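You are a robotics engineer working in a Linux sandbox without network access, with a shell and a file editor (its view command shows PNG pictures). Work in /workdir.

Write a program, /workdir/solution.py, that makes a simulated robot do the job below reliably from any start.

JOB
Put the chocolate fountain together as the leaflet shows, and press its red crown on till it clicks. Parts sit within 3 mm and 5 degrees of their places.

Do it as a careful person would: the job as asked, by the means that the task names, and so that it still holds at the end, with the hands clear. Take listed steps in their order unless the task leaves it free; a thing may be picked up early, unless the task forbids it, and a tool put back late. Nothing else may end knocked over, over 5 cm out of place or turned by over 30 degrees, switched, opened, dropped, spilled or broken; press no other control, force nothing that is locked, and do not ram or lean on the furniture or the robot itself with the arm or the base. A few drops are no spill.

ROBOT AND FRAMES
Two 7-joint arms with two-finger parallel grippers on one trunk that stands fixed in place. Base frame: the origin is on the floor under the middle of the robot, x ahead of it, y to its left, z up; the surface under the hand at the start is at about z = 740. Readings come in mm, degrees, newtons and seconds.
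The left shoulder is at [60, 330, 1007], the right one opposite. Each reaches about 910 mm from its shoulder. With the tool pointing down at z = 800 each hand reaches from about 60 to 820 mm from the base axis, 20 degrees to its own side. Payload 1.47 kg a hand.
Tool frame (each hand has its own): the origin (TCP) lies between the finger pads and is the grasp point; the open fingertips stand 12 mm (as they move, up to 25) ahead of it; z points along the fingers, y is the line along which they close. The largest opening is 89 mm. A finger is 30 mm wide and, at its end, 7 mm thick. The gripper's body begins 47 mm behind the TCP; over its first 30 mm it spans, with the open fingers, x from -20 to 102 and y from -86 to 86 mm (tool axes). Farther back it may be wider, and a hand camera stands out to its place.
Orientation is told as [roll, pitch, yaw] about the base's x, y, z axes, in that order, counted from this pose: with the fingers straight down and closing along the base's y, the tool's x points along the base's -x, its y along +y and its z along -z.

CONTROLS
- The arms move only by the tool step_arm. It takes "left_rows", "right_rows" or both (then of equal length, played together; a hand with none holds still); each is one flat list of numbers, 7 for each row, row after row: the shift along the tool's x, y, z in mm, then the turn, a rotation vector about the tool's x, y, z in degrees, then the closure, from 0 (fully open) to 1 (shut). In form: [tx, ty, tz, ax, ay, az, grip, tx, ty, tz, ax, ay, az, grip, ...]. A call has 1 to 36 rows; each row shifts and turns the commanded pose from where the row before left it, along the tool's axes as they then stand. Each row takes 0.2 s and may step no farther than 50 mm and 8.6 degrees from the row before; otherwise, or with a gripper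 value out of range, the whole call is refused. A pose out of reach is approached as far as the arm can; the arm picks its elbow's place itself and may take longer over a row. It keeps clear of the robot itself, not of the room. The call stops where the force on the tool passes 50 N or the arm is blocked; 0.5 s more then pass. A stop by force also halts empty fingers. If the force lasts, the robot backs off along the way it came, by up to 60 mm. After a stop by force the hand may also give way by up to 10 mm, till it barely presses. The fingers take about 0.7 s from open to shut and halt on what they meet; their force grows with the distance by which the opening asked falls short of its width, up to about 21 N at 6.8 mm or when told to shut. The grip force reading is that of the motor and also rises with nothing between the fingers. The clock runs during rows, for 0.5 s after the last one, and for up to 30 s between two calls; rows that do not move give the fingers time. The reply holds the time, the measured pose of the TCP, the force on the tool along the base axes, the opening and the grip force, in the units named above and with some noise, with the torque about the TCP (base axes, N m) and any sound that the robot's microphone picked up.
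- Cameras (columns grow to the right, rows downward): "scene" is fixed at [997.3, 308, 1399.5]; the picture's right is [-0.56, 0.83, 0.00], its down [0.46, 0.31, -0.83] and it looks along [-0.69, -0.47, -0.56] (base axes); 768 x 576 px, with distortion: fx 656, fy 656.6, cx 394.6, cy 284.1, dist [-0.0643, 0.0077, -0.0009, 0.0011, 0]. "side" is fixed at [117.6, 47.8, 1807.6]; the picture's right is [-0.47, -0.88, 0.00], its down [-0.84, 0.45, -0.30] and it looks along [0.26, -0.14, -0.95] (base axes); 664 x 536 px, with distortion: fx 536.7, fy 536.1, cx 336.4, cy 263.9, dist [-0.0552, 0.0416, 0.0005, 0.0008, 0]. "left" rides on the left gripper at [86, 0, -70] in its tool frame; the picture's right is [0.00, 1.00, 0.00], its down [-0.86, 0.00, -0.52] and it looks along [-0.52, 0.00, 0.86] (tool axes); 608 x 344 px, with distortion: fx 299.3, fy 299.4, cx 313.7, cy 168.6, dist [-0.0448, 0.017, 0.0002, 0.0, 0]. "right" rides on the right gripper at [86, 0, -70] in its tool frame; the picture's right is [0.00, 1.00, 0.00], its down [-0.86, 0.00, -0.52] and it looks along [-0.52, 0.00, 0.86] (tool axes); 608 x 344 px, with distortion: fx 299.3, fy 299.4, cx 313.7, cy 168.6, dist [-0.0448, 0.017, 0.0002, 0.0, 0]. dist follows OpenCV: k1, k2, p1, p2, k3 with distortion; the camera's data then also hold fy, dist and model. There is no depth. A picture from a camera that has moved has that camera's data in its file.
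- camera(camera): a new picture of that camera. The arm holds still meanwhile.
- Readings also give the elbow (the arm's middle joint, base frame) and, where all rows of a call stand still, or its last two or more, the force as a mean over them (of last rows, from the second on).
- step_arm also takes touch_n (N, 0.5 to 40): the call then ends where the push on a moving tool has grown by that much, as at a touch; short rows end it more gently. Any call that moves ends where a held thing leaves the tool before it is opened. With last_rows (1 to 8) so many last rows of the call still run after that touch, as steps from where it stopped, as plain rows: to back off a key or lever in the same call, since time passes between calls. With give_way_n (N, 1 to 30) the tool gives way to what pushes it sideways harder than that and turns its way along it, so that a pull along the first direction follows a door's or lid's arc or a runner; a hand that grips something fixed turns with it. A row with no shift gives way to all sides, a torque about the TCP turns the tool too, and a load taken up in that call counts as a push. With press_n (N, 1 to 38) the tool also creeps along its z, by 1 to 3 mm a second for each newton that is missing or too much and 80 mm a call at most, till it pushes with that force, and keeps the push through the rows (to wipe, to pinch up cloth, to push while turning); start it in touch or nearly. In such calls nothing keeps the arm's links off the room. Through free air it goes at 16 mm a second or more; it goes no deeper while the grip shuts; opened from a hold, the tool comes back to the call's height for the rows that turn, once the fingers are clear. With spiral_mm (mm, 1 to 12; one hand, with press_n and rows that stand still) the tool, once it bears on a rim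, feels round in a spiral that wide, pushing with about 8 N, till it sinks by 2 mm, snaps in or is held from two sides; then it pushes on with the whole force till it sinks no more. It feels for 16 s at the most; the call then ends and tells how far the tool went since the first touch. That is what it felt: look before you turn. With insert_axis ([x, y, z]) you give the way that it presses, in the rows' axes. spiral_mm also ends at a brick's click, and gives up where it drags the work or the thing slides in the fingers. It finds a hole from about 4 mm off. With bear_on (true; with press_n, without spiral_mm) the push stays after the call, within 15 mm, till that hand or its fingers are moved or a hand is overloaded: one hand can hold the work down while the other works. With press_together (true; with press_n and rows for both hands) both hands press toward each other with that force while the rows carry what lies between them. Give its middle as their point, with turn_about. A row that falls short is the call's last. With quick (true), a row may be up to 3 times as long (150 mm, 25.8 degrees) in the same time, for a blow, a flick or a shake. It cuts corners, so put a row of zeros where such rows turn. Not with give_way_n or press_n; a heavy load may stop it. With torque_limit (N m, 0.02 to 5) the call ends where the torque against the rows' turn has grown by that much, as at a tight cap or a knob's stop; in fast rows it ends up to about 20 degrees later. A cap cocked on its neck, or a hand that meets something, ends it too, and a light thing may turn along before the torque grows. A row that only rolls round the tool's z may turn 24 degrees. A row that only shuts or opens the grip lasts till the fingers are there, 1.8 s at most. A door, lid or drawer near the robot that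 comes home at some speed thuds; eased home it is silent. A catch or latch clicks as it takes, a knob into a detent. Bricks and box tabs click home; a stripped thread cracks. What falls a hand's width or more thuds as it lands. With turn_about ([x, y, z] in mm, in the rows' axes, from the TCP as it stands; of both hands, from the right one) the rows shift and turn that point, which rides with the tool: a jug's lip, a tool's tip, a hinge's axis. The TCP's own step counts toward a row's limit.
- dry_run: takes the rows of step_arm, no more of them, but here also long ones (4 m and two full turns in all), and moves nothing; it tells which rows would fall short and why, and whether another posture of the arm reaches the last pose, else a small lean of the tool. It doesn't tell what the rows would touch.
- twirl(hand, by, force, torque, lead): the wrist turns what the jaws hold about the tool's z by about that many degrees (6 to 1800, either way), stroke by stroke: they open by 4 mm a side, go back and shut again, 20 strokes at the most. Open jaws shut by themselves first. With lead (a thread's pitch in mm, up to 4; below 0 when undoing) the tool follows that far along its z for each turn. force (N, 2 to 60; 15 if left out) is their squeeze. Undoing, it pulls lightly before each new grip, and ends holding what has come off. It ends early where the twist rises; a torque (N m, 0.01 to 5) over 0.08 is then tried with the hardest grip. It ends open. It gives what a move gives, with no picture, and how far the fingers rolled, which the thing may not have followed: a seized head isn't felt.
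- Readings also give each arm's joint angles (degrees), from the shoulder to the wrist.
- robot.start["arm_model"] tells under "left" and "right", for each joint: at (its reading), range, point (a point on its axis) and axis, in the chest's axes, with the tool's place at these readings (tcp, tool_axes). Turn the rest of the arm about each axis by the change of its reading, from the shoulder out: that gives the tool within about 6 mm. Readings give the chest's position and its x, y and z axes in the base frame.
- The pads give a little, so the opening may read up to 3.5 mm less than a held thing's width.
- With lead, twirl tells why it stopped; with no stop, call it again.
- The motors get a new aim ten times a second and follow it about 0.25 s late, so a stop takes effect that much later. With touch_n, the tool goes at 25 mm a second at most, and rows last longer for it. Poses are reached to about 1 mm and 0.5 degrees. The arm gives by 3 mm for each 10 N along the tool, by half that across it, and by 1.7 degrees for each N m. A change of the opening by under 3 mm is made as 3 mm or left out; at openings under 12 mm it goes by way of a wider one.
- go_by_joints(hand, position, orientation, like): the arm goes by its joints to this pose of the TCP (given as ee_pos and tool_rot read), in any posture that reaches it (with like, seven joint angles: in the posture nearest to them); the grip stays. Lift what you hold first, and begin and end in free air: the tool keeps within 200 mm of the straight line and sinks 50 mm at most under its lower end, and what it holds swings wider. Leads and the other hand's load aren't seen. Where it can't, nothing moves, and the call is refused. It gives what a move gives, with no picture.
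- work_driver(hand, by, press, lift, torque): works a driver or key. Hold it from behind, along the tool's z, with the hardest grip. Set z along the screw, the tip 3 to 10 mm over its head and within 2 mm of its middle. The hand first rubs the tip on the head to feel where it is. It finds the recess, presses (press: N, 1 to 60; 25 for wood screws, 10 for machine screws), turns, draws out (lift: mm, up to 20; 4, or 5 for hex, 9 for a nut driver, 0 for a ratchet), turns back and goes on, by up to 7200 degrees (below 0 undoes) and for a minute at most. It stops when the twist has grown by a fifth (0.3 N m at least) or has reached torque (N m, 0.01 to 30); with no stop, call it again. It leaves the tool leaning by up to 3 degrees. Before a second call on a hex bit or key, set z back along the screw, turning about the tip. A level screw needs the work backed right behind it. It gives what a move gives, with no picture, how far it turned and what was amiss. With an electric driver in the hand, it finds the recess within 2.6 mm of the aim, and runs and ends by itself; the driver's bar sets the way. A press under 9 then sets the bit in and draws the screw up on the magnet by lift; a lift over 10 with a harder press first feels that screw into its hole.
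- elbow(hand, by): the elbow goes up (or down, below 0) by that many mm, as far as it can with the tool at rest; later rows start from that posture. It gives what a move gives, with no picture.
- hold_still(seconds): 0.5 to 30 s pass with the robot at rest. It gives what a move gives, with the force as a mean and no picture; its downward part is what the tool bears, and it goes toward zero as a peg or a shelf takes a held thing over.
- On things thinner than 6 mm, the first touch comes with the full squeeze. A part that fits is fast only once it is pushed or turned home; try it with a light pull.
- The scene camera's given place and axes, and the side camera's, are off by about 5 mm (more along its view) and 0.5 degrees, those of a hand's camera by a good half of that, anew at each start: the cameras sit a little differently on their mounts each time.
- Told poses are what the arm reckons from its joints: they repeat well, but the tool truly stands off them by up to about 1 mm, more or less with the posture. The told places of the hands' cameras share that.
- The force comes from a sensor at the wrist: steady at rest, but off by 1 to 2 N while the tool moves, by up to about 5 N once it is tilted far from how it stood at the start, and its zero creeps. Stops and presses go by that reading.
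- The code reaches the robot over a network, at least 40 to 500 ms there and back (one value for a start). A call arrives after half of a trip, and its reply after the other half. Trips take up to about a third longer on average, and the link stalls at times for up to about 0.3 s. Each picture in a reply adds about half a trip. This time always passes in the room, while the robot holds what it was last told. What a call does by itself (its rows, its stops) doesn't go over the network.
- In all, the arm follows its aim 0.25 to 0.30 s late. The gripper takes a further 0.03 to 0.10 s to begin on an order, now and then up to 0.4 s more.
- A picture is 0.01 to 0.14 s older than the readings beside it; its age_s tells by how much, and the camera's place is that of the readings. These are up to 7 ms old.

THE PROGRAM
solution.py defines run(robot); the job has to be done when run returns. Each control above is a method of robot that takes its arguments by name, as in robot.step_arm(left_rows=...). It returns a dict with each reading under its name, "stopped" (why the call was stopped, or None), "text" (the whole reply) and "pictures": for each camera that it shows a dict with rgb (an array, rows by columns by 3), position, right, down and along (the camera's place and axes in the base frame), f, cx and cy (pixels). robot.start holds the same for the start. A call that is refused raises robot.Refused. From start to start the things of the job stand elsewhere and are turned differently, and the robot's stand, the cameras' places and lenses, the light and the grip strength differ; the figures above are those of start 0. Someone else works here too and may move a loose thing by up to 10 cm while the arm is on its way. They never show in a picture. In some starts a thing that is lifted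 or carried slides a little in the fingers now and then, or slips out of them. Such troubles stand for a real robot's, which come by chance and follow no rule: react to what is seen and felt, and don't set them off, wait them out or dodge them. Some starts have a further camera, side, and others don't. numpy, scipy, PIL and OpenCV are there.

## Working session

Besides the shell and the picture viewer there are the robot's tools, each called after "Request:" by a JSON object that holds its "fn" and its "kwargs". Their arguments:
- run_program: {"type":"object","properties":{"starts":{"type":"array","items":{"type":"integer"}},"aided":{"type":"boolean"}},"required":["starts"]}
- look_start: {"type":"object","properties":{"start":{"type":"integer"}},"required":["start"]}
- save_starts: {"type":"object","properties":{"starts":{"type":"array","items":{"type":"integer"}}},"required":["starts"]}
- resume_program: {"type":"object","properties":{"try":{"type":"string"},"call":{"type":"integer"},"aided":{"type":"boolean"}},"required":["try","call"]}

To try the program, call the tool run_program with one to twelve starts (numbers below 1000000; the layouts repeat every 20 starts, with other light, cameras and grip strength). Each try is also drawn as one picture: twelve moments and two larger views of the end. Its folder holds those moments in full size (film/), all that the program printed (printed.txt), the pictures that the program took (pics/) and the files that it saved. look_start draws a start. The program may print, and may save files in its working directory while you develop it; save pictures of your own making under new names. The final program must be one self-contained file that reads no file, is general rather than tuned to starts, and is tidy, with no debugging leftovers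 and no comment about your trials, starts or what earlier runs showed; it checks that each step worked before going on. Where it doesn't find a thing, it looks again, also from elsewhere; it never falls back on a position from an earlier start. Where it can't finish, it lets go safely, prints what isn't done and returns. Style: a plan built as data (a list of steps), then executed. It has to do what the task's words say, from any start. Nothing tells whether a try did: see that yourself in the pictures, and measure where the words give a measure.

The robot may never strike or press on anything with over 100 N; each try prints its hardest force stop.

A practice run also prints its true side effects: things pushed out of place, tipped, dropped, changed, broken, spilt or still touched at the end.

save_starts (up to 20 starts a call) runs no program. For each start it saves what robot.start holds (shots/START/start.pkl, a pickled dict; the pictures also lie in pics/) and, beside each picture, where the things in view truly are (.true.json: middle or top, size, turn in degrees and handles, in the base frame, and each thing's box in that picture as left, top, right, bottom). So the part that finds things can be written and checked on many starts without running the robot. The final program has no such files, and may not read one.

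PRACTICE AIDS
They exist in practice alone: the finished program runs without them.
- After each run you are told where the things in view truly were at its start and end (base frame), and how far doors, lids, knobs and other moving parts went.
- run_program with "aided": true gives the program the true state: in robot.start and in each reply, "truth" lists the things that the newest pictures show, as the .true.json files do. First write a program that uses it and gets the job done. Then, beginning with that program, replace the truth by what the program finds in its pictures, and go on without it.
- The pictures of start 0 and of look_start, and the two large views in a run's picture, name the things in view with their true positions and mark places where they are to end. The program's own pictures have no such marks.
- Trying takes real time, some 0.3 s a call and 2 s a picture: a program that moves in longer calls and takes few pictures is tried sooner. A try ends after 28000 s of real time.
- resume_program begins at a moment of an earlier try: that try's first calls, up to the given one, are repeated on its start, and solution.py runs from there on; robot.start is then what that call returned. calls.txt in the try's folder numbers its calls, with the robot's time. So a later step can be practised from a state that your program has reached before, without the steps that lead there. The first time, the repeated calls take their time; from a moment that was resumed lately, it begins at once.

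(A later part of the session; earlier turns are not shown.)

```bash
cd /workdir; ls; ls dev src; wc -l src/*.py; cat dev/mk2.sh; cat dev/run.py dev/s2.py dev/dbg.py
```

```text
dev
pics
runs
shots
solution.py
src
src_v1
start0
tools_common.py
dev:
armov.py
build.sh
bundle.py
chaos.py
chk.py
dbg.py
e1.py
e2.py
e3.py
e4.py
e5.py
e6.py
e7.py
e8.py
ed.py
g1.py
g2.py
g3.py
ins.py
kin0.py
lib0.py
mk.sh
mk2.sh
mkr.py
mont.py
n.sh
o.png
off.py
r1.py
r2.py
r3.py
rect.py
rel.py
run.py
runlog.py
s1.py
s2.py
shapes.py
sol.py
t2.py
t3.py
t_cam.py
t_reach.py
t_seek.py
tr.py
v1.py
vis.py
x1.py
x2.py
x3.py
x4.py

src:
a_head.py
b_geom.py
c_shapes.py
d_parts.py
e_vision.py
f_arms.py
g_plan.py
h_motion.py
i_sight.py
j_work.py
   18 src/a_head.py
   97 src/b_geom.py
  113 src/c_shapes.py
   82 src/d_parts.py
  233 src/e_vision.py
  236 src/f_arms.py
   66 src/g_plan.py
  122 src/h_motion.py
  178 src/i_sight.py
  387 src/j_work.py
 1532 total
#!/bin/bash
cd /workdir; cat src/*.py > dev/sol.py; cat dev/sol.py "$@" > solution.py


def run(robot):
    assembler = Assembler(robot)
    try:
        assembler.survey()
        assembler.carry_out(PLAN)
    except (Setback, robot.Refused) as reason:
        print(f"Stopping: {reason}.")
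    assembler.withdraw(PLAN)
    undone = [f"{step.action} the {step.part}" for step in assembler.pending(PLAN)]
    print(f"Not done: {', '.join(undone)}." if undone else "The fountain is together, and its crown has clicked.")
def run(robot):
    global ATTEMPTS
    ATTEMPTS=4
    a=Debug(robot)
    try:
        a.survey()
        for n,b in a.bodies.items(): a.note('survey',n,b.pose.p)
        a.note('mounts',[(p.p,turn_vector(p.R)) for p in a.mounts.values()],a.room.wall)
        a.carry_out(PLAN)
        print('DONE')
    except Setback as e: a.say(f'!GAVE UP {e}')
    except Exception: a.say('!'+traceback.format_exc()[-600:])
    a.save()
    a.withdraw(PLAN)

# ---- development wrapper
import pickle, traceback
np.set_printoptions(precision=1, suppress=True, linewidth=200)
NAMES={'fountain base':'base','fountain basin':'basin','fountain auger':'auger','fountain tower':'tower','large fountain tier':'large tier','middle fountain tier':'middle tier','small fountain tier':'small tier','auger guide':'guide','fountain crown':'crown','drying peg':'peg','fountain leaflet':'leaflet'}
PP=lambda p:(p.p,p.R)
class Debug(Assembler):
    def __init__(self, robot, snap=None):
        self.n=0; self.log=[]; self.truth={}; self.marks=[]; self.snaps={}; self.lines=[]
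        if snap: robot.start.update({k:v for k,v in snap['state'].items() if k not in robot.start})
        super().__init__(robot); self.keep(robot.start)
        self.log.append((None,{k:v for k,v in robot.start.items() if k not in('pictures','text')}))
        for c in robot.start.get('pictures') or []: self.log.append((c,self.small(c,robot.start)))
        if snap:
            self.n=snap['n']; self.bodies.update({n:Body(n,Pose(*p)) for n,p in snap['bodies'].items()}); self.stack[:]=[self.bodies[n] for n in snap['stack']]
            self.mounts.update({h:Pose(*p) for h,p in snap['mounts'].items()}); self.room.wall=snap['wall']; self.closure=snap['closure']; self.lost=set(snap['lost']); self.hand=snap['hand']; self.grasp=snap['grasp'] and Grasp(*snap['grasp']); self.origin=snap['origin']; self.pressed=set(snap.get('pressed',()))
            self.load={h:b and Body(b[0],Pose(*b[1])) for h,b in snap['load'].items()}; self.clicks=snap['clicks']
    def small(self,c,st):
        d={k:v for k,v in st.items() if k not in('pictures','text','arm_model')}; p=dict(st['pictures'][c]); p['rgb']=cv2.imencode('.png',p['rgb'])[1]; d['pictures']={c:p}; d['n']=self.n; return d
    def keep(self,st):
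        for t in st.get('truth') or []:
            n=NAMES.get(t['name'],t['name']); o=self.truth.get(n); self.truth[n]=t
            held=[b.name for b in self.load.values() if b]
            if o and n not in held and t['foot_top_z'][0]<790 and not o.get('held') and (length(np.subtract(o['centre'],t['centre']))>4 or abs(o['tilt']-t['tilt'])>4): self.say(f"!{self.n} MOVED {n} {o['centre']} -> {t['centre']} tilt {t['tilt']}")
            t['held']=n in held
    def say(self,s):
        self.lines.append(s)
        if s[0]=='!' or VERBOSE: print(s)
    def call(self,control,**a):
        r=super().call(control,**a); self.n+=1
        if control=='camera': self.keep(self.state); self.log.append((a['camera'],self.small(a['camera'],self.state)))
        if r and 'as much as was asked' not in r and 'it sank' not in r: self.say(f'!{self.n} {control} STOP {r[:110]}')
        h=re.search(r'heard:.*',self.state['text'])
        if h: self.say(('' if 'snap' in h.group(0) else '!')+f'{self.n} {h.group(0)[:80]}')
        return r
    def note(self,*w):
        def f(x):
            if isinstance(x,(float,np.floating)): return f'{x:.2f}' if abs(x)<10 else f'{x:.1f}'
            if isinstance(x,np.ndarray): return '['+' '.join(f'{v:.2f}' if abs(v)<1 else f'{v:.1f}' for v in x.ravel())+']'
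            if isinstance(x,(list,tuple)): return '('+' '.join(map(f,x))+')'
            return str(x)
        s=' '.join(map(f,w))
        t=self.truth.get(w[1]) if len(w)>1 and isinstance(w[1],str) else None
        if t and w[0] in('survey','confirm','again','stack','check'): s+=' err '+f(w[2][:2]-t['centre'][:2])
        if t and w[0] in('seated',): s+=f" TRUE {f(np.subtract(t['centre'],self.truth['base']['centre'])[:2])} {t['foot_top_z'][0]-740} tilt {t['tilt']}"
        if t and w[0]=='load':
            for h,b in self.load.items():
                if b and b.name==w[1]: s+=' err '+f(Body(b.name,self.tool(h)@b.pose).middle-t['centre'])+f" tilt {t['tilt']}"
        self.say(f"{self.n} {self.state['clock']:.0f}s {s}")
        self.marks.append((len(self.log),w[0],{n:PP(b.pose) for n,b in self.bodies.items()},{h:b and (b.name,PP(b.pose)) for h,b in self.load.items()},{h:PP(p) for h,p in self.mounts.items()}))
        self.snap()
    def snap(self):
        self.snaps[self.n]=dict(n=self.n,bodies={n:PP(b.pose) for n,b in self.bodies.items()},stack=[b.name for b in self.stack],mounts={h:PP(p) for h,p in self.mounts.items()},wall=self.room.wall,closure=dict(self.closure),lost=set(self.lost),hand=self.hand,grasp=self.grasp and tuple(vars(self.grasp).values()),origin=self.origin,pressed=set(self.pressed),clicks=self.clicks,
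            load={h:b and (b.name,PP(b.pose)) for h,b in self.load.items()},state={k:v for k,v in self.state.items() if k not in('pictures','text','truth')})
    def recover(self,step):
        self.lines.append(f'!{self.n} RECOVER {sys.exc_info()[1]}'); super().recover(step)
    def save(self):
        pickle.dump((self.log,self.marks),open('log.pkl','wb')); pickle.dump(self.snaps,open('snaps.pkl','wb')); open('notes.txt','w').write('\n'.join(self.lines)+'\n')
import sys
VERBOSE=False
_bring=Assembler.bring
def bring(self,point,*a,**k):
    d=point-self.held.p; r=_bring(self,point,*a,**k); self.lines.append(f"{self.n} bring {self.load[self.hand].name} by {np.round(d,1)} miss {np.round(self.held.p-point,2)} lean {self.held.lean:.2f} {'' if r else 'STOP'}"); return r
Debug.bring=bring
```

```bash
cd /workdir; cat src/a_head.py src/b_geom.py src/c_shapes.py src/d_parts.py
```

```text
"""Puts the chocolate fountain together and presses its crown on.

Every part is a solid of revolution, found by fitting its outline to the edges in the hand cameras' pictures.
The arms' postures and ways are planned against a model of the table, the wall, the leaflet and the parts.
Lengths are in mm, forces in N, angles in degrees unless a name says otherwise.
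"""
import re
from contextlib import contextmanager, suppress
from dataclasses import dataclass
from itertools import product

import cv2
import numpy as np
from scipy import ndimage
from scipy.sparse.csgraph import dijkstra
from scipy.spatial.distance import cdist
from scipy.spatial.transform import Rotation

# ---------------------------------------------------------------------------------------------------- geometry

HANDS = ("left", "right")
TABLE_Z = 740.0
UP = np.array([0.0, 0.0, 1.0])
TOOL_DOWN = np.diag([-1.0, 1.0, -1.0])


def other_hand(hand):
    return HANDS[1 - HANDS.index(hand)]


def turn(vector):
    """The rotation matrix of a rotation vector in degrees."""
    return Rotation.from_rotvec(vector, degrees=True).as_matrix()


def turn_vector(matrix):
    return Rotation.from_matrix(matrix).as_rotvec(degrees=True)


def about_vertical(angles):
    return turn(np.multiply.outer(angles, UP))


def aligning(axis, wanted):
    """The smallest rotation that takes the one unit vector to the other."""
    normal = np.cross(axis, wanted)
    angle = np.arctan2(length(normal), np.sum(axis * wanted, -1))
    return turn(unit(normal) * np.degrees(angle)[..., None])


def length(vectors):
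    return np.sqrt(np.sum(np.square(vectors), -1))


def unit(vectors):
    return vectors / np.maximum(length(vectors), 1e-9)[..., None]


def grid(*ranges):
    return np.stack(np.meshgrid(*ranges, indexing="ij"), -1).reshape(-1, len(ranges)).astype(float)


def span(reach, step):
    return np.arange(-int(reach / step), int(reach / step) + 1) * step


def ramp(value, low, high):
    return np.clip((value - low) / (high - low), 0, 1).astype(np.float32)


def box_distance(points, low, high):
    beyond = np.maximum(np.subtract(low, points), np.subtract(points, high))
    return length(np.maximum(beyond, 0)) + np.minimum(beyond.max(-1), 0)


@dataclass
class Pose:
    """A place and its axes, or an array of them."""
    p: np.ndarray
    R: np.ndarray

    def __matmul__(self, other):
        return Pose(self.p + (self.R @ other.p[..., None])[..., 0], self.R @ other.R)

    def __getitem__(self, index):
        return Pose(self.p[index], self.R[index])

    def inverse(self):
        return Pose(-self.R.T @ self.p, self.R.T)

    def shifted(self, by):
        return Pose(self.p + by, self.R)

    def outward(self, points):
        return points @ np.swapaxes(self.R, -1, -2) + (self.p if self.p.ndim == 1 else self.p[..., None, :])

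    def inward(self, points):
        return (points - self.p) @ self.R

    @property
    def axis(self):
        return self.R[..., 2]

    @property
    def lean(self):
        return np.degrees(np.arccos(np.clip(self.R[..., 2, 2], -1, 1)))


def upright(x, y, z=TABLE_Z):
    return Pose(np.array([x, y, z], float), np.eye(3))


ORIGIN = upright(0, 0, 0)


# ------------------------------------------------------------------------------------------------------- parts

def ring(radius, height, angles):
    return np.stack(np.broadcast_arrays(radius * np.cos(angles), radius * np.sin(angles), height), -1)


class Shape:
    """A solid of revolution. Each loop runs anticlockwise in (radius, height); a third number marks a crease.

    bulk: tubes (radius, bottom, top, bore) that enclose it. helix: (radius, bottom, top, pitch) of a screw flight.
    mirror: the height up to which it mirrors the table, so that its colour tells nothing.
    """

    def __init__(self, colour, loops, bulk, helix=None, mirror=0):
        self.colour, self.helix, self.mirror = colour, helix, mirror
        self.bulk = np.array([(*tube, -np.inf)[:4] for tube in bulk])
        corners = [np.array([corner[:2] for corner in loop], float) for loop in loops]
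        self.crease = np.array([len(corner) > 2 for loop in loops for corner in loop])
        self.start = np.vstack(corners)
        self.run = np.vstack([np.roll(c, -1, 0) - c for c in corners])
        self.normal = unit(self.run[:, ::-1] * [1, -1])
        self.normal_before = unit(np.vstack([c - np.roll(c, 1, 0) for c in corners])[:, ::-1] * [1, -1])
        self.radius, self.height = self.bulk[:, 0].max(), self.bulk[:, 2].max()
        self.reach = np.hypot(self.radius, self.height / 2)
        self.patches, self.surface = self.spread(160, 0.2), self.spread(5000, 0)[0]
        if helix:
            turns = (helix[2] - helix[1]) / helix[3]
            self.surface = np.vstack([self.surface, self.flight(np.linspace(0, 2 * np.pi * turns, 300))])

    def edges(self, eye, spacing):
        """Points and tangents of the creases and contours seen from the eye, and probes just off the surface."""
        found = []
        distance, bearing = np.hypot(eye[0], eye[1]) + 1e-6, np.arctan2(eye[1], eye[0])
        for (r, z), run, normal, before, crease in zip(self.start, self.run, self.normal, self.normal_before,
                                                       self.crease):
            if r > 1:
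                angles = np.linspace(0, 2 * np.pi, int(np.clip(2 * np.pi * r / spacing, 10, 100)), endpoint=False)
                sight = np.stack([distance * np.cos(angles - bearing) - r, np.full_like(angles, eye[2] - z)], -1)
                facing, faced = sight @ normal > 0, sight @ before > 0
                angles = angles[(facing | faced) if crease else (facing != faced)]
                off = 0.4 * unit(normal + before)
                found.append((ring(r, z, angles), ring(1, 0, angles + np.pi / 2), ring(r + off[0], z + off[1], angles)))
            size = np.hypot(*run)
            if normal[0] > 0.1 and size > 3:
                cosine = (normal[0] * r + normal[1] * (z - eye[2])) / (normal[0] * distance)
                if abs(cosine) < 0.95:
                    foreshortened = size * distance / np.hypot(distance, eye[2] - z)
                    count = int(np.clip(foreshortened / spacing, 1, 30))
                    share, sign = grid((np.arange(count) + 0.5) / count, [-1, 1]).T
                    angles, rs, zs = bearing + sign * np.arccos(cosine), r + share * run[0], z + share * run[1]
                    found.append((ring(rs, zs, angles), ring(*run / size, angles),
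                                  ring(rs + 0.4 * normal[0], zs + 0.4 * normal[1], angles)))
        if self.helix:
            radius, bottom, top, pitch = self.helix
            found = [[column[np.abs(2 * line[0][:, 2] - top - bottom) > top - bottom] for column in line]
                     for line in found]
            angles = np.arange(0, 2 * np.pi * (top - bottom) / pitch, max(spacing / radius, 0.3))
            angles = angles[np.cos(angles - bearing) > -0.3]
            tangents = unit(ring(radius, pitch / (2 * np.pi), angles + np.pi / 2))
            found.append((self.flight(angles), tangents, self.flight(angles)))
        return [np.vstack(column) for column in zip(*found)]

    def spread(self, count, inset):
        """Points spread over the surface, that share of each side away from its ends, and the normals there."""
        area, k = np.cumsum(length(self.run) * (self.start[:, 0] + self.run[:, 0] / 2)), np.arange(count)
        side = np.searchsorted(area, (k + 0.5) / count * area[-1])
        r, z = (self.start[side] + self.run[side] * (inset + (1 - 2 * inset) * (k * 0.755 % 1))[:, None]).T
        return ring(r, z, k * 2.4), ring(*self.normal[side].T, k * 2.4)

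    def skin(self, eye):
        """Points just off the surface that faces the eye."""
        points, normals = self.patches
        facing = np.sum(normals * unit(eye - points), 1) > 0.15
        return (points + 0.4 * normals)[facing & (points[:, 2] >= self.mirror)]

    def flight(self, angles):
        radius, bottom, _, pitch = self.helix
        return ring(radius, bottom + angles * pitch / (2 * np.pi), angles)

    def hides(self, points, eye):
        """Which of the points lie behind this solid."""
        sight = eye - points
        rise = np.where(np.abs(self.run[:, 1]) < 0.05, 0.05, self.run[:, 1])
        slope = self.run[:, 0] / rise
        r0, dr = self.start[:, 0] + slope * (points[:, 2:] - self.start[:, 1]), slope * sight[:, 2:]
        a = np.sum(sight[:, :2] ** 2, 1)[:, None] - dr ** 2
        b = np.sum(sight[:, :2] * points[:, :2], 1)[:, None] - r0 * dr
        c = np.sum(points[:, :2] ** 2, 1)[:, None] - r0 ** 2
        hidden = np.zeros(len(points), bool)
        with np.errstate(invalid="ignore", divide="ignore"):
            root = np.sqrt(b * b - a * c)
            for t in ((-b - root) / a, (-b + root) / a):
                share = (points[:, 2:] + t * sight[:, 2:] - self.start[:, 1]) / rise
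                hidden |= np.any((t > 0) & (t < 1) & (share >= 0) & (share <= 1), 1)
        return hidden

    def distance(self, points):
        """Distance from the enclosing tubes, below zero inside."""
        r, z = np.hypot(points[..., 0], points[..., 1])[..., None], points[..., 2:]
        side = np.maximum(r - self.bulk[:, 0], self.bulk[:, 3] - r)
        end = np.maximum(self.bulk[:, 1] - z, z - self.bulk[:, 2])
        outside = np.hypot(np.maximum(side, 0), np.maximum(end, 0))
        return np.min(outside + np.minimum(np.maximum(side, end), 0), -1)

    def balls(self):
        """Balls (x, y, z, radius) that roughly enclose it."""
        size = min(self.radius, self.height / 2)
        centres = np.outer(np.linspace(size, self.height - size, int(self.height / size)), UP)
        if self.radius > size:
            around = np.linspace(0, 2 * np.pi, int(4 * self.radius / size), endpoint=False)
            centres = np.vstack([centres[:1], ring(self.radius - size, size, around)])
        return np.column_stack([centres, np.full(len(centres), size + 3)])


class Board:
    """The leaflet on its stand, which leans back from a front edge on the table; used like a Shape."""

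    colour, radius, height, reach = "grey", 232.0, 265.0, 267.0
    foot, rise, across = np.array([-96.5, 0, 0]), np.array([152.5, 0, 265]), np.array([0, 210.0, 0])
    normal = unit(np.cross(rise, across))

    def spots(self, shares):
        return self.foot + np.outer(shares[:, 0], self.rise) + np.outer(shares[:, 1], self.across)

    def edges(self, eye, spacing):
        ends, sides = grid([0, 1], np.linspace(-1, 1, 40)), grid(np.linspace(0, 1, 30), [-1, 1])
        points = self.spots(np.vstack([ends, sides]))
        tangents = unit(np.repeat([self.across, self.rise], [len(ends), len(sides)], 0))
        return points, tangents, points + unit(eye - points)

    def skin(self, eye):
        points = self.spots(grid(np.linspace(0.03, 0.97, 9), np.linspace(-0.97, 0.97, 12)))
        return points + unit(eye - points)

    def hides(self, points, eye):
        sight = eye - points
        t = (self.foot - points) @ self.normal / (sight @ self.normal + 1e-9)
        met = points + t[:, None] * sight
        return (t > 0) & (t < 1) & (np.abs(met[:, 1]) < self.across[1]) & (met[:, 2] > 0) & (met[:, 2] < self.height)

    def distance(self, points):
        corner = self.across - self.foot
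        return np.maximum((points - self.foot) @ self.normal, box_distance(points, -corner, corner + self.height * UP))


C = "crease"
SHAPES = {
    "leaflet": Board(),
    "base": Shape("red", [[(0, 0), (75.6, 0, C), (76, 13.4), (73.7, 13.5, C), (69.6, 38.8), (61.6, 61.5, C),
                           (8.4, 62, C), (8.2, 82.3), (7, 84, C), (2.8, 84), (2.8, 97), (2, 98.5), (0, 98.5)]],
                  [(88, 0, 42), (69, 42, 63), (8.4, 63, 85), (3, 85, 99)]),
    "basin": Shape("grey", [[(10.5, 0), (58, 0), (69.6, 7.5), (78.5, 16.7), (81.6, 27.4), (83, 35.6, C), (78.8, 37, C),
                             (78.2, 26.5), (73, 14), (57, 3.7), (12.4, 3.7, C), (12.3, 18), (10.3, 21, C), (9.1, 21, C),
                             (9.1, 1.3)]],
                   [(74, 0, 10), (13, 10, 21), (84, 10, 37, 70)]),
    "auger": Shape("any", [[(3.5, 0), (11.8, 0, C), (11.8, 4.4), (7.5, 16), (4.8, 16), (4.8, 136.5, C), (2.9, 136.5),
                            (2.9, 152), (1.5, 154), (0, 154), (0, 14), (3.5, 14)]],
                   [(12, 0, 139), (3, 139, 154)], helix=(11.7, 12, 135, 17.5)),
    "tower": Shape("grey", [[(14, 0), (25.7, 0, C), (25.6, 61.7, C), (22.7, 61.5, C), (22.6, 94, C), (19.8, 94, C),
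                             (19.6, 126.2, C), (16.9, 126.2, C), (16.6, 160, C), (13.1, 160, C), (13.1, 1)]],
                   [(26, 0, 62), (23, 62, 94), (20, 94, 127), (17, 127, 160)], mirror=110),
    "large tier": Shape("grey", [[(59.7, 0, C), (56.8, 6.6), (46.9, 16), (27.8, 22, C), (27.9, 34, C), (23.3, 34, C),
                                  (23.4, 20.2, C), (43, 14), (53, 6), (56, 0)]],
                        [(60, 0, 12), (48, 12, 21), (28, 21, 34)]),
    "middle tier": Shape("grey", [[(49.7, 0, C), (45.7, 7.2), (40.2, 13.3), (24.7, 18.7, C), (24.8, 31, C),
                                   (20.3, 31, C), (20.5, 17.1, C), (35, 12), (43, 6), (46, 0)]],
                         [(50, 0, 11), (42, 11, 18), (25, 18, 31)]),
    "small tier": Shape("grey", [[(39.8, 0, C), (34, 11.1, C), (21.9, 16.1, C), (21.9, 28, C), (17.3, 28, C),
                                  (17.5, 14.1, C), (31, 8), (36, 0)]],
                        [(40, 0, 12), (22, 12, 28)]),
    "crown": Shape("red", [[(18, 0), (19.6, 0, C), (19.8, 9.9, C), (27.4, 12.7, C), (27.4, 29.7, C), (25.4, 30, C),
                            (24.9, 16, C), (13.1, 16, C), (13.1, 12), (17.2, 12), (17.2, 1)]],
                   [(20, 0, 10), (28, 10, 30)]),
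    "guide": Shape("grey", [[(20, 0, C), (24, 0, C), (24.1, 3, C), (19.8, 3, C)],
                            [(4, 0), (7.5, 0), (7.5, 30.3), (5.9, 32.6, C), (0, 32.6), (0, 20), (4, 20)]],
                   [(24, 0, 4), (8, 4, 33)]),
    "peg": Shape("any", [[(0, 0), (31.8, 0, C), (31.8, 9, C), (0, 9)]], [(32, 0, 10), (3, 10, 24)]),
}


class Body:
    """A thing and where it is; the pose's origin is the middle of its bottom."""

    def __init__(self, name, pose):
        self.name, self.shape, self.pose = name, SHAPES[name], pose

    @property
    def middle(self):
        return self.pose.p + self.pose.axis * self.shape.height / 2

    @property
    def top(self):
        return self.pose.p + self.pose.axis * self.shape.height
```

```bash
cd /workdir; cat src/e_vision.py src/f_arms.py
```

```text
# ------------------------------------------------------------------------------------------------------ vision

FULL_OPENING = 89.0
PAD_HALF_WIDTH = 15.0
CAMERA = Pose(np.array([86.2, 0.0, -69.2]),
              Rotation.from_matrix([[0, -0.8559, -0.5172], [1, 0, 0], [0, -0.5172, 0.8559]]).as_matrix())


def fingertip(opening):
    """How far the fingertips stand ahead of the TCP."""
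    return np.sqrt(55.0 ** 2 - (opening / 2 - 9.0) ** 2) - 30.0


def finger_boxes(opening):
    return [np.array([[-17, side * (opening / 2 - 0.7), -45], [17, side * (opening / 2 + 15), fingertip(opening) + 1.5]])
            for side in (-1, 1)]


class View:
    """An undistorted picture with its camera, its edges and its colour classes.

    arms: the balls of the arms that may be in the way. mounts: the corrections of the cameras' told poses.
    """

    def __init__(self, name, picture, arms, mounts, tcp=None, opening=None):
        self.name, self.mounts, self.opening, self.offset = name, mounts, opening, np.zeros(3)
        axes = np.array([picture["right"], picture["down"], picture["along"]], float).T
        self.told = Pose(np.array(picture["position"], float), Rotation.from_matrix(axes).as_matrix())
        if name in HANDS:
            self.tool = Pose(tcp, self.told.R @ CAMERA.R.T)
            self.told = self.tool @ CAMERA
        self.focal = np.array([picture["f"], picture.get("fy", picture["f"])], np.float32)
        self.centre = np.array([picture["cx"], picture["cy"]], np.float32)
        self.size = np.array(picture["rgb"].shape[1::-1], np.float32)
        lens = np.array([[self.focal[0], 0, self.centre[0]], [0, self.focal[1], self.centre[1]], [0, 0, 1]])
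        maps = cv2.initUndistortRectifyMap(lens, np.array(picture.get("dist", np.zeros(5)), float), None, lens,
                                           picture["rgb"].shape[1::-1], cv2.CV_32FC1)
        rgb = cv2.remap(picture["rgb"].astype(np.float32), *maps, cv2.INTER_CUBIC, borderMode=cv2.BORDER_REPLICATE)
        self.rgb = cv2.GaussianBlur(np.maximum(rgb, 0), (0, 0), 0.6)
        log = np.log(cv2.GaussianBlur(self.rgb, (0, 0), 0.6) + 20)
        slope = cv2.Sobel(log, cv2.CV_32F, 1, 0, scale=1 / 8) + 1j * cv2.Sobel(log, cv2.CV_32F, 0, 1, scale=1 / 8)
        self.edge = (np.sum(slope ** 2, -1) / (np.sum(np.abs(slope) ** 2, -1) + 0.045 ** 2)).astype(np.complex64)
        self.colour = self.colour_classes(log)
        self.covered = self.robot_depths(*map(np.concatenate, zip(*arms)))

    @staticmethod
    def colour_classes(log):
        redness, yellowness, light = log[..., 0] - log[..., 1], log[..., 1] - log[..., 2], log[..., 1]
        woody = (yellowness > 0.15) & (redness < 0.45) & (light > np.percentile(light, 95) - 0.7)
        tint, shine = (np.median(yellowness[woody]), np.median(light[woody])) if woody.mean() > 0.03 else (0.38, 5.0)
        yellow, red = ramp(yellowness, tint - 0.24, tint - 0.12), ramp(redness - yellowness, 0.15, 0.35)
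        dark = ramp(light, shine - 0.3, shine - 0.8)
        return {"wood": yellow * (1 - red), "red": red, "grey": np.maximum(1 - yellow, dark) * (1 - red),
                "any": 1 - red}

    def robot_depths(self, centres, radii):
        """For each pixel, the depth beyond which the robot hides everything."""
        depths = np.full(self.edge.shape, 1e5, np.float32)
        local = self.camera.inward(centres)
        for k in np.argsort(-local[:, 2]):
            if local[k, 2] > radii[k] and length(local[k, :2]) < 3 * local[k, 2]:
                size = self.focal[0] * radii[k] / local[k, 2]
                cv2.circle(depths, self.project(centres[k]).astype(int).tolist(), int(size), local[k, 2], -1)
        for box in finger_boxes(self.opening) if self.name in HANDS else []:
            corners = self.project(self.tool.outward(grid(*box.T))).astype(np.int32)
            cv2.fillConvexPoly(depths, cv2.convexHull(corners), 135)
        return depths

    @property
    def camera(self):
        """The told pose, corrected by what is known of the camera's mount."""
        return (self.told @ self.mounts[self.name]).shifted(self.offset)

    def sharpness(self, point):
        """Pixels for each mm at the point's distance."""
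        return self.focal[0] / length(self.camera.p - point)

    def project(self, points):
        return self.pixels(self.camera.inward(points))

    def pixels(self, local):
        return local[..., :2] / np.maximum(local[..., 2:], 1.0) * self.focal + self.centre

    def inside(self, pixels, border=3):
        return np.all((pixels > border) & (pixels < self.size - 1 - border), -1)

    def sample(self, layer, points, shifts=np.zeros((1, 3))):
        """A layer's values at the shifted points, and which of these are in sight."""
        camera = self.camera
        local = camera.inward(points).astype(np.float32) + (shifts @ camera.R).astype(np.float32)[:, None]
        pixels = self.pixels(local)
        spots = np.clip(pixels + 0.5, 0, self.size - 1).astype(np.int32)
        index = spots[..., 1] * layer.shape[1] + spots[..., 0]
        return layer.take(index), self.inside(pixels) & (local[..., 2] < self.covered.take(index))

    def unhidden(self, points, bodies):
        """Which points lie neither behind the bodies nor, close up, behind the fingers."""
        eye, hidden = self.camera.p, np.zeros(len(points), bool)
        sight = unit(points - eye)
        for body in bodies:
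            near = length(np.cross(sight, body.middle - eye)) < body.shape.reach
            if near.any():
                hidden[near] |= body.shape.hides(body.pose.inward(points[near]), body.pose.inward(eye))
        near = self.camera.inward(points)[:, 2] < 140
        for box in finger_boxes(self.opening) if self.name in HANDS and near.any() else []:
            start = self.tool.inward(points[near])
            ends = (box[:, None] - start) / (self.tool.inward(eye) - start + 1e-9)
            hidden[near] |= np.maximum(ends.min(0).max(1), 0) < np.minimum(ends.max(0).min(1), 1)
        return ~hidden

    def edges(self, body, others, pixels_apart):
        """The body's unhidden edge points, their unit normals in the picture, and how many it shows when clear."""
        eye = body.pose.inward(self.camera.p)
        points, tangents, probes = body.shape.edges(eye, pixels_apart / self.sharpness(body.middle))
        seen = ~body.shape.hides(probes, eye)
        count = seen.sum()
        seen &= self.unhidden(body.pose.outward(probes), [other for other in others if other is not body])
        points, tangents = body.pose.outward(points[seen]), tangents[seen] @ body.pose.R.T
        along = unit(self.project(points + 0.1 * tangents) - self.project(points))
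        return points, along[:, ::-1] * [1, -1], count

    def match(self, bodies, others=(), shifts=np.zeros((1, 3)), pixels_apart=6):
        """For each shift of the bodies: how well they match the picture, and which share of them it shows."""
        tally, others = np.zeros((5, len(shifts))), {*bodies, *others}
        for body in bodies:
            points, normals, count = self.edges(body, others, pixels_apart)
            edge, seen = self.sample(self.edge, points, shifts)
            support = (edge * ((normals[:, 0] - 1j * normals[:, 1]) ** 2).astype(np.complex64)).real
            skin = body.pose.outward(body.shape.skin(body.pose.inward(self.camera.p)))
            colour, painted = self.sample(self.colour[body.shape.colour], skin[self.unhidden(skin, others)], shifts)
            tally[:4] += [np.sum(support * seen, 1), seen.sum(1), np.sum(colour * painted, 1), painted.sum(1)]
            tally[4] += count
        support, seen, colour, painted, count = tally
        return support / (seen + 10) * (0.3 + 0.7 * np.minimum(1.4 * colour / (painted + 1), 1)), seen / (count + 1)

    def misses(self, pixels, normals, reach):
        """How far along its normal the best edge near each pixel lies, and how much that is to be trusted."""
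        steps = np.arange(-reach - 1, reach + 1.01, 0.5)
        line = pixels[:, None] + steps[:, None] * normals[:, None]
        along = (normals[:, ::-1] * [1, -1])[:, None]
        profile = sum(cv2.remap(self.rgb, (line + side * along).astype(np.float32), None, cv2.INTER_CUBIC)
                      for side in (-1.2, 0, 1.2)) / 3
        slope = length(profile[:, 2:] - profile[:, :-2])
        contrast = slope / (profile[:, 1:-1].mean(-1) + 30)
        peak = (slope[:, 1:-1] >= slope[:, :-2]) & (slope[:, 1:-1] > slope[:, 2:])
        trust = peak * contrast[:, 1:-1] ** 2 / (contrast[:, 1:-1] ** 2 + 0.06 ** 2)
        best = np.argmax(trust * np.exp(-(steps[2:-2] / reach) ** 2), 1)
        rows = np.arange(len(pixels))
        low, mid, high = (slope[rows, best + k] for k in range(3))
        between = np.clip(0.25 * (high - low) / np.maximum(2 * mid - low - high, 1e-6), -0.25, 0.25)
        return steps[2:-2][best] + between, trust[rows, best]


def seek(views, bodies, others, reach, step, slack=0.0):
    """The best level shift of the bodies within reach (x, y), and its score; the views may disagree by slack."""
    xs, ys = span(reach[0], step), span(reach[1], step)
    shifts, tile = grid(xs, ys, [0]).reshape(len(xs), len(ys), 3), 28
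    total, weight = np.zeros((2, len(xs), len(ys)))
    for view in views:
        score, share = np.zeros((2, len(xs), len(ys)))
        for i, j in grid(range(0, len(xs), tile), range(0, len(ys), tile)).astype(int):
            part = np.s_[i:i + tile, j:j + tile]
            centre, flat = shifts[part].mean((0, 1)), shifts[part].reshape(-1, 3)
            if view.inside(view.project(bodies[0].middle + flat[::7]), -60).any():
                moved = [Body(body.name, body.pose.shifted(centre)) for body in bodies]
                matches = view.match(moved, others, flat - centre)
                score[part], share[part] = (layer.reshape(shifts[part].shape[:2]) for layer in matches)
        total += ndimage.maximum_filter(score, 1 + 2 * int(slack / step)) * share
        weight += share
    score = total / (weight + 0.25)
    for other in others:
        if isinstance(other.shape, Shape) and max(other.pose.p[2], bodies[0].pose.p[2]) < TABLE_Z + 30:
            apart = length((bodies[0].middle + shifts - other.middle)[..., :2])
            score[apart < 0.8 * max(other.shape.radius, bodies[0].shape.radius)] = 0
    score = 0.9 * score + 0.1 * ndimage.uniform_filter(score, 1 + 2 * int(slack / step))
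    return shifts.reshape(-1, 3)[score.argmax()], score.max()


def fit(sightings, freedoms, others=(), views=(), cameras=(), reaches=(4, 3, 2, 2, 1.5, 1.5)):
    """Moves bodies so that their edges lie on those in the pictures.

    sightings: pairs (view, body). freedoms: triples (bodies that move as one, frame, spreads), the spreads being
    the expected shifts and turns along the frame's axes, about its origin. The small errors of place of the given
    views, and the mounts of the given cameras, are fitted as well.
    """
    for view in views:
        view.offset = np.zeros(3)
    others = {*others, *(body for bodies, _, _ in freedoms for body in bodies)}
    spreads = np.concatenate([spread for _, _, spread in freedoms]
                             + [np.repeat([3, 0.4] if name in HANDS else [8, 0.7], 3) for name in cameras]
                             + [[0.4 if cameras else 1.2] * 3] * len(views))
    first_camera, first_view = 6 * len(freedoms), 6 * (len(freedoms) + len(cameras))
    stiffness, total = 1 / np.maximum(spreads, 1e-4) ** 2, np.zeros(len(spreads))

    def leverage(points, pull, frame):
        return np.hstack([pull @ frame.R, np.radians(np.cross(points - frame.p, pull) @ frame.R)])

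    for reach in reaches:
        normal, wanted = np.diag(stiffness), -stiffness * total
        for view, body in sightings:
            points, normals, _ = view.edges(body, others, 4)
            pixels = view.project(points)
            seen = view.inside(pixels, reach + 3) & view.sample(view.edge, points)[1][0]
            if seen.sum() < 8:
                continue
            points, normals, pixels = points[seen], normals[seen], pixels[seen]
            miss, trust = view.misses(pixels, normals, reach)
            weight = trust / (1 + (miss / (0.35 * reach)) ** 2)
            weight *= min(1.0, 80 / (weight.sum() + 1e-9)) / 0.4 ** 2
            pull = np.stack([np.sum((view.project(points + 0.1 * axis) - pixels) * normals, 1) / 0.1
                             for axis in np.eye(3)], 1)
            rows = np.zeros((len(points), len(spreads)))
            for k, (bodies, frame, _) in enumerate(freedoms):
                if body in bodies:
                    rows[:, 6 * k:6 * k + 6] = leverage(points, pull, frame)
            if view.name in cameras:
                k = first_camera + 6 * cameras.index(view.name)
                rows[:, k:k + 6] = -leverage(points, pull, view.camera)
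            if view in views:
                k = first_view + 3 * views.index(view)
                rows[:, k:k + 3] = -pull
            normal += rows.T @ (rows * weight[:, None])
            wanted += rows.T @ (miss * weight)
        change = np.linalg.solve(normal, wanted)
        total += change
        for k, (bodies, frame, _) in enumerate(freedoms):
            motion = frame @ Pose(change[6 * k:6 * k + 3], turn(change[6 * k + 3:6 * k + 6])) @ frame.inverse()
            for body in bodies:
                body.pose = motion @ body.pose
        for name, step in zip(cameras, change[first_camera:first_view].reshape(-1, 6)):
            views[0].mounts[name] = views[0].mounts[name] @ Pose(step[:3], turn(step[3:]))
        for k, view in enumerate(views):
            view.offset = view.offset + change[first_view + 3 * k:first_view + 3 * k + 3]


# -------------------------------------------------------------------------------------------------------- arms

# For each link, balls (ahead, outward, up, radius) about the shoulder that enclose it when all joints read zero.
LINK_BALLS = [
    [(0, 0, 0, 52), (0, -35, 0, 50)],
    [(0, -95, 0, 50), (0, -92, 65, 50), (0, -88, 125, 48), (0, -10, 130, 50), (0, 0, 180, 47)],
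    [(2, 0, 235, 48), (25, -5, 280, 48), (52, -5, 293, 48), (52, 35, 293, 48)],
    [(52, 95, 293, 46), (15, 88, 335, 46), (-25, 72, 378, 46), (-25, 5, 378, 46), (-25, 0, 430, 46), (-25, 0, 480, 46)],
    [(-25, 35, 525, 38), (-25, 72, 580, 34), (-25, 68, 635, 42)],
    [(-25, 15, 635, 44), (-25, -25, 635, 44), (-65, 0, 630, 44), (-101, 0, 622, 44), (-101, 0, 680, 40)],
]
LINK_DOUBT = 10.0
PALM_BALLS = [(0, -30, -70, 23), (0, 0, -70, 23), (0, 30, -70, 23), (0, -25, -100, 30), (0, 25, -100, 30),
              (0, -18, -130, 36), (0, 18, -130, 36), (0, 0, -168, 42), (-40, -12, -92, 19), (-40, 12, -92, 19),
              (-40, 0, -108, 21), (92, 0, -80, 19), (68, 0, -103, 13), (48, 0, -117, 14)]


def hand_balls(opening):
    """Balls (x, y, z, radius) in the tool's frame that enclose the hand."""
    inner, tip = opening / 2, fingertip(opening)
    finger = ([(x, inner + 4, tip - 4, 4) for x in (-11, 0, 11)]
              + [(x, inner + 7, tip - back, 7) for x in (-8, 8) for back in (15, 28)]
              + [(0, inner + 13, tip - 42, 14), (0, inner / 2 + 36, -40, 17), (0, inner / 2 + 44, -60, 20)])
    return np.vstack([PALM_BALLS, finger, np.multiply(finger, [1, -1, 1, 1])])


class Arm:
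    """One arm's kinematics; joint angles come as arrays with seven of them in the last axis."""

    def __init__(self, start, hand):
        model = start["arm_model"][hand]
        chest = Pose(np.array(start["chest position"], float), np.array(start["chest axes"], float).T)
        self.rest, self.limits = np.array(model["at"]), np.array(model["range"]).T
        self.points, self.axes = chest.outward(np.array(model["point"])), unit(np.array(model["axis"]) @ chest.R.T)
        self.crosses = np.cross(np.eye(3), self.axes[:, None])
        self.tool_at_rest = chest @ Pose(np.array(model["tcp"]), turn(turn_vector(np.array(model["tool_axes"]).T)))
        self.shoulder, self.side = self.points[0], np.sign(model["point"][0][1])
        self.centres = [link.inward(np.array(balls)[:, :3] * [1, self.side, 1] @ chest.R.T + self.shoulder)
                        for link, balls in zip(self.links(np.zeros(7)), LINK_BALLS)]
        self.radii = np.vstack(LINK_BALLS)[:, 3] + LINK_DOUBT

    def links(self, joints):
        """How each link has moved from where the model tells it."""
        angles, links = np.radians(joints - self.rest)[..., None, None], [ORIGIN]
        for k, (cross, point) in enumerate(zip(self.crosses, self.points)):
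            R = np.eye(3) + np.sin(angles[..., k, :, :]) * cross + (1 - np.cos(angles[..., k, :, :])) * (cross @ cross)
            links.append(links[-1] @ Pose(point - R @ point, R))
        return links[1:]

    def tool(self, joints):
        return self.links(joints)[-1] @ self.tool_at_rest

    def balls(self, joints, tool_balls):
        """Centres and radii of the arm's balls, followed by those that ride on the tool."""
        links = self.links(joints)
        centres = [link.outward(points) for link, points in zip(links, self.centres)]
        centres.append((links[-1] @ self.tool_at_rest).outward(tool_balls[:, :3]))
        return np.concatenate(centres, -2), np.concatenate([self.radii, tool_balls[:, 3]])

    def jacobian(self, joints):
        links = self.links(joints)
        tool = links[-1] @ self.tool_at_rest
        axes = np.stack([link.R @ axis for link, axis in zip(links, self.axes)], -2)
        levers = np.stack([tool.p - link.p - link.R @ point for link, point in zip(links, self.points)], -2)
        return tool, np.concatenate([np.cross(axes, levers) / 300, axes], -1)

    def solve(self, goal, joints, rounds):
        """Moves the joints by least steps, as step_arm does, to the goal; also tells which got there."""
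        for _ in range(rounds):
            tool, slopes = self.jacobian(joints)
            twist = np.cross(tool.R, goal.R, axis=-2).sum(-1) / 2
            miss = np.concatenate([(goal.p - tool.p) / 300, twist], -1)
            normal = np.swapaxes(slopes, -1, -2) @ slopes + 3e-4 * np.eye(6)
            step = np.degrees(slopes @ np.linalg.solve(normal, miss[..., None]))[..., 0]
            joints = joints + step / np.maximum(length(step) / 30, 1)[..., None]
        tool = self.tool(joints)
        return joints, (length(goal.p - tool.p) < 1) & (np.abs(goal.R - tool.R).max((-1, -2)) < 0.01)

    def strain(self, joints):
        """The cost of standing near the joints' limits, near a singular posture, or with the wrist bent back."""
        room = np.minimum(joints - self.limits[0], self.limits[1] - joints).min(-1)
        agility = np.linalg.svd(self.jacobian(joints)[1], compute_uv=False)[..., -1]
        cost = 30 * ramp(room, 25, 6) + 40 * ramp(agility, 0.3, 0.1) + 35 * (joints[..., 5] < 0)
        return np.where((room > 6) & (joints[..., 3] > 35) & (joints[..., 5] < 140) & (agility > 0.08), cost, np.inf)


# -------------------------------------------------------------------------------------------------------- room

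TABLE_WIDTH = 880.0
WALL_GAP = 10.0
WAY_MARGIN = 22.0


class Room:
    """What the arms must keep clear of, and the planning of their postures and ways.

    The table stands against a wall on its right and has an armchair on its left.
    """

    def __init__(self, start):
        self.arms = {hand: Arm(start, hand) for hand in HANDS}
        self.joints = {hand: np.array(start[f"{hand}_joint angles"]) for hand in HANDS}
        self.pole = np.array(start["chest position"][:2]) + [-80, 0]
        self.bodies, self.floor = {}, TABLE_Z
        self.random = np.random.default_rng(0)
        centres, radii = self.arm_balls("right")
        self.wall = np.min(centres[:, 1] - radii)

    @property
    def middle(self):
        """The y of the table's middle."""
        return self.wall + WALL_GAP + TABLE_WIDTH / 2

    @contextmanager
    def keeping_high(self):
        """While it isn't known where everything stands, the arms stay above all of it."""
        self.floor = TABLE_Z + 250
        try:
            yield
        finally:
            self.floor = TABLE_Z

    def arm_balls(self, hand, postures=None):
        postures = np.array([self.joints[hand]] if postures is None else postures)
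        centres, radii = self.arms[hand].balls(postures, hand_balls(FULL_OPENING))
        return centres.reshape(-1, 3), np.tile(radii, len(postures))

    def distance(self, points, ignore=()):
        """How far the points are from the furniture and the things on the table."""
        chair = self.wall + WALL_GAP + TABLE_WIDTH
        distance = np.minimum.reduce([points[..., 2] - np.where(points[..., 0] > 200, self.floor, TABLE_Z),
                                      points[..., 1] - self.wall,
                                      box_distance(points, [430, chair, 0], [1500, chair + 900, 990]),
                                      length(points[..., :2] - self.pole) - 30])
        for body in self.bodies.values():
            if body.name not in ignore:
                near = length(points - body.middle) < body.shape.reach + 140
                distance[near] = np.minimum(distance[near], body.shape.distance(body.pose.inward(points[near])))
        return distance

    def gaps(self, hand, joints, tool_balls, ignore=(), avoid=None):
        """The free space about each ball of the arm; what rides on the tool may touch the ignored bodies.

        avoid: postures of the other arm to keep clear of, in place of the one that it has.
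        """
        arm = self.arms[hand]
        centres, radii = arm.balls(joints, tool_balls)
        count = len(arm.radii)
        distance = np.concatenate([self.distance(centres[..., :count, :]),
                                   self.distance(centres[..., count:, :], ignore)], -1)
        for other, stand in self.arms.items():
            first = count - 8 if other == hand else 0
            column = np.hypot(length(centres[..., first:, :2] - stand.shoulder[:2]),
                              np.maximum(centres[..., first:, 2] - stand.shoulder[2], 0)) - 70
            distance[..., first:] = np.minimum(distance[..., first:], column)
            if other != hand and (avoid is None or len(avoid)):
                others, sizes = self.arm_balls(other, avoid)
                apart = cdist(centres.reshape(-1, 3), others) - sizes - 15
                distance = np.minimum(distance, apart.min(1).reshape(distance.shape))
        return distance - radii

    def postures(self, hand, track, tool_balls, ignore=(), costs=0.0, margin=0.0, avoid=None):
        """Ways to follow one of the tracks, the best first: (cost, which track, joints at each of its poses).

        track: the tool's successive poses, each an array with one entry for each alternative.
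        """
        arm, count = self.arms[hand], len(track[0].p)
        spare = np.min([(self.distance(poses.outward(tool_balls[:, :3]), ignore) - tool_balls[:, 3]).min(1)
                        for poses in track], 0)
        costs = np.broadcast_to(costs, count)
        which = np.array([k for k in np.argsort(costs, kind="stable") if spare[k] > margin][:72], int)
        which = np.repeat(which, max(10, 500 // (len(which) + 1)))
        if len(which) == 0:
            return []
        bearing = np.degrees(np.arctan2(*(track[0].p[which] - arm.shoulder)[:, 1::-1].T))
        joints = [0, -10, 0, 110, 0, 70, 0] + self.random.normal(size=(len(which), 7)) * [10, 20, 10, 20, 50, 25, 120]
        joints[:, :3] += np.outer(self.random.uniform(-100, 100, len(which)), [1, 0, -1])
        joints[:, 0] -= bearing
        joints[::8] = self.joints[hand]
        joints, reached = arm.solve(track[0][which], joints, 25)
        ways, which = (joints[reached, None] + 180) % 360 - 180, which[reached]
        burden = np.zeros(len(which))
        for poses in track:
            joints, reached = arm.solve(poses[which], ways[:, -1], 5)
            gaps = self.gaps(hand, joints, tool_balls, ignore, avoid)
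            arm_gap, tool_gap = gaps[:, :len(arm.radii)].min(1), gaps[:, len(arm.radii):].min(1)
            cost = arm.strain(joints) + 60 * ramp(arm_gap, 50, 0) ** 2 + 40 * ramp(tool_gap, 20, 0) ** 2
            burden = np.maximum(burden, cost)
            good = (reached & (arm_gap > 0) & (tool_gap > margin) & np.isfinite(burden)
                    & (np.abs(joints - ways[:, -1]).max(1) < 45))
            ways, which, burden = np.hstack([ways, joints[:, None]])[good], which[good], burden[good]
        cost = burden + costs[which] + 0.12 * length(ways[:, 0] - self.joints[hand])
        return [(cost[k], which[k], ways[k, 1:]) for k in np.argsort(cost)]

    def is_open(self, hand, start, goal, tool_balls, axis):
        """Whether the straight way between two postures is free, and keeps the held part's axis near upright."""
        joints = np.linspace(start, goal, int(np.abs(goal - start).max() / 2.5) + 3)
        gaps = self.gaps(hand, joints, tool_balls)
        if np.any(gaps < np.minimum(WAY_MARGIN, np.minimum(gaps[0], gaps[-1]) - 2)):
            return False
        if axis is None:
            return True
        rise = (self.arms[hand].tool(joints).R @ axis)[:, 2]
        return rise.min() > min(np.cos(np.radians(18)), rise[0] - 0.02, rise[-1] - 0.02)

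    def route(self, hand, goal, tool_balls, axis=None):
        """Postures to pass through, on straight ways in joint space, to the goal; None if none are found."""
        arm, start = self.arms[hand], self.joints[hand]
        if self.is_open(hand, start, goal, tool_balls, axis):
            return [goal]
        share = np.clip(self.random.uniform(-0.2, 1.2, (300, 1)), 0, 1)
        joints = start + share * (goal - start) + self.random.normal(size=(300, 7)) * self.random.uniform(0, 30, (300, 1))
        tools = arm.tool(joints).shifted(np.outer(self.random.uniform(0, 220, 300), UP))
        if axis is not None:
            tools.R = aligning(tools.R @ axis, UP) @ tools.R
        joints, reached = arm.solve(tools, joints, 12)
        good = reached & np.isfinite(arm.strain(joints)) & (self.gaps(hand, joints, tool_balls).min(1) > WAY_MARGIN)
        nodes = np.vstack([start, goal, joints[good]])
        apart = cdist(nodes, nodes)
        weights, checked = apart + apart ** 2 / 400 + 30, set()
        while len(checked) < 250:
            before = dijkstra(weights, indices=1, return_predecessors=True)[1]
            if before[0] < 0:
                break
            way = [0]
            while way[-1] != 1:
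                way.append(before[way[-1]])
            for a, b in zip(way, way[1:]):
                if (a, b) not in checked and not self.is_open(hand, nodes[a], nodes[b], tool_balls, axis):
                    weights[a, b] = weights[b, a] = 0
                checked.add((a, b))
            if all(weights[a, b] for a, b in zip(way, way[1:])):
                return list(nodes[way[1:]])
        return None
```

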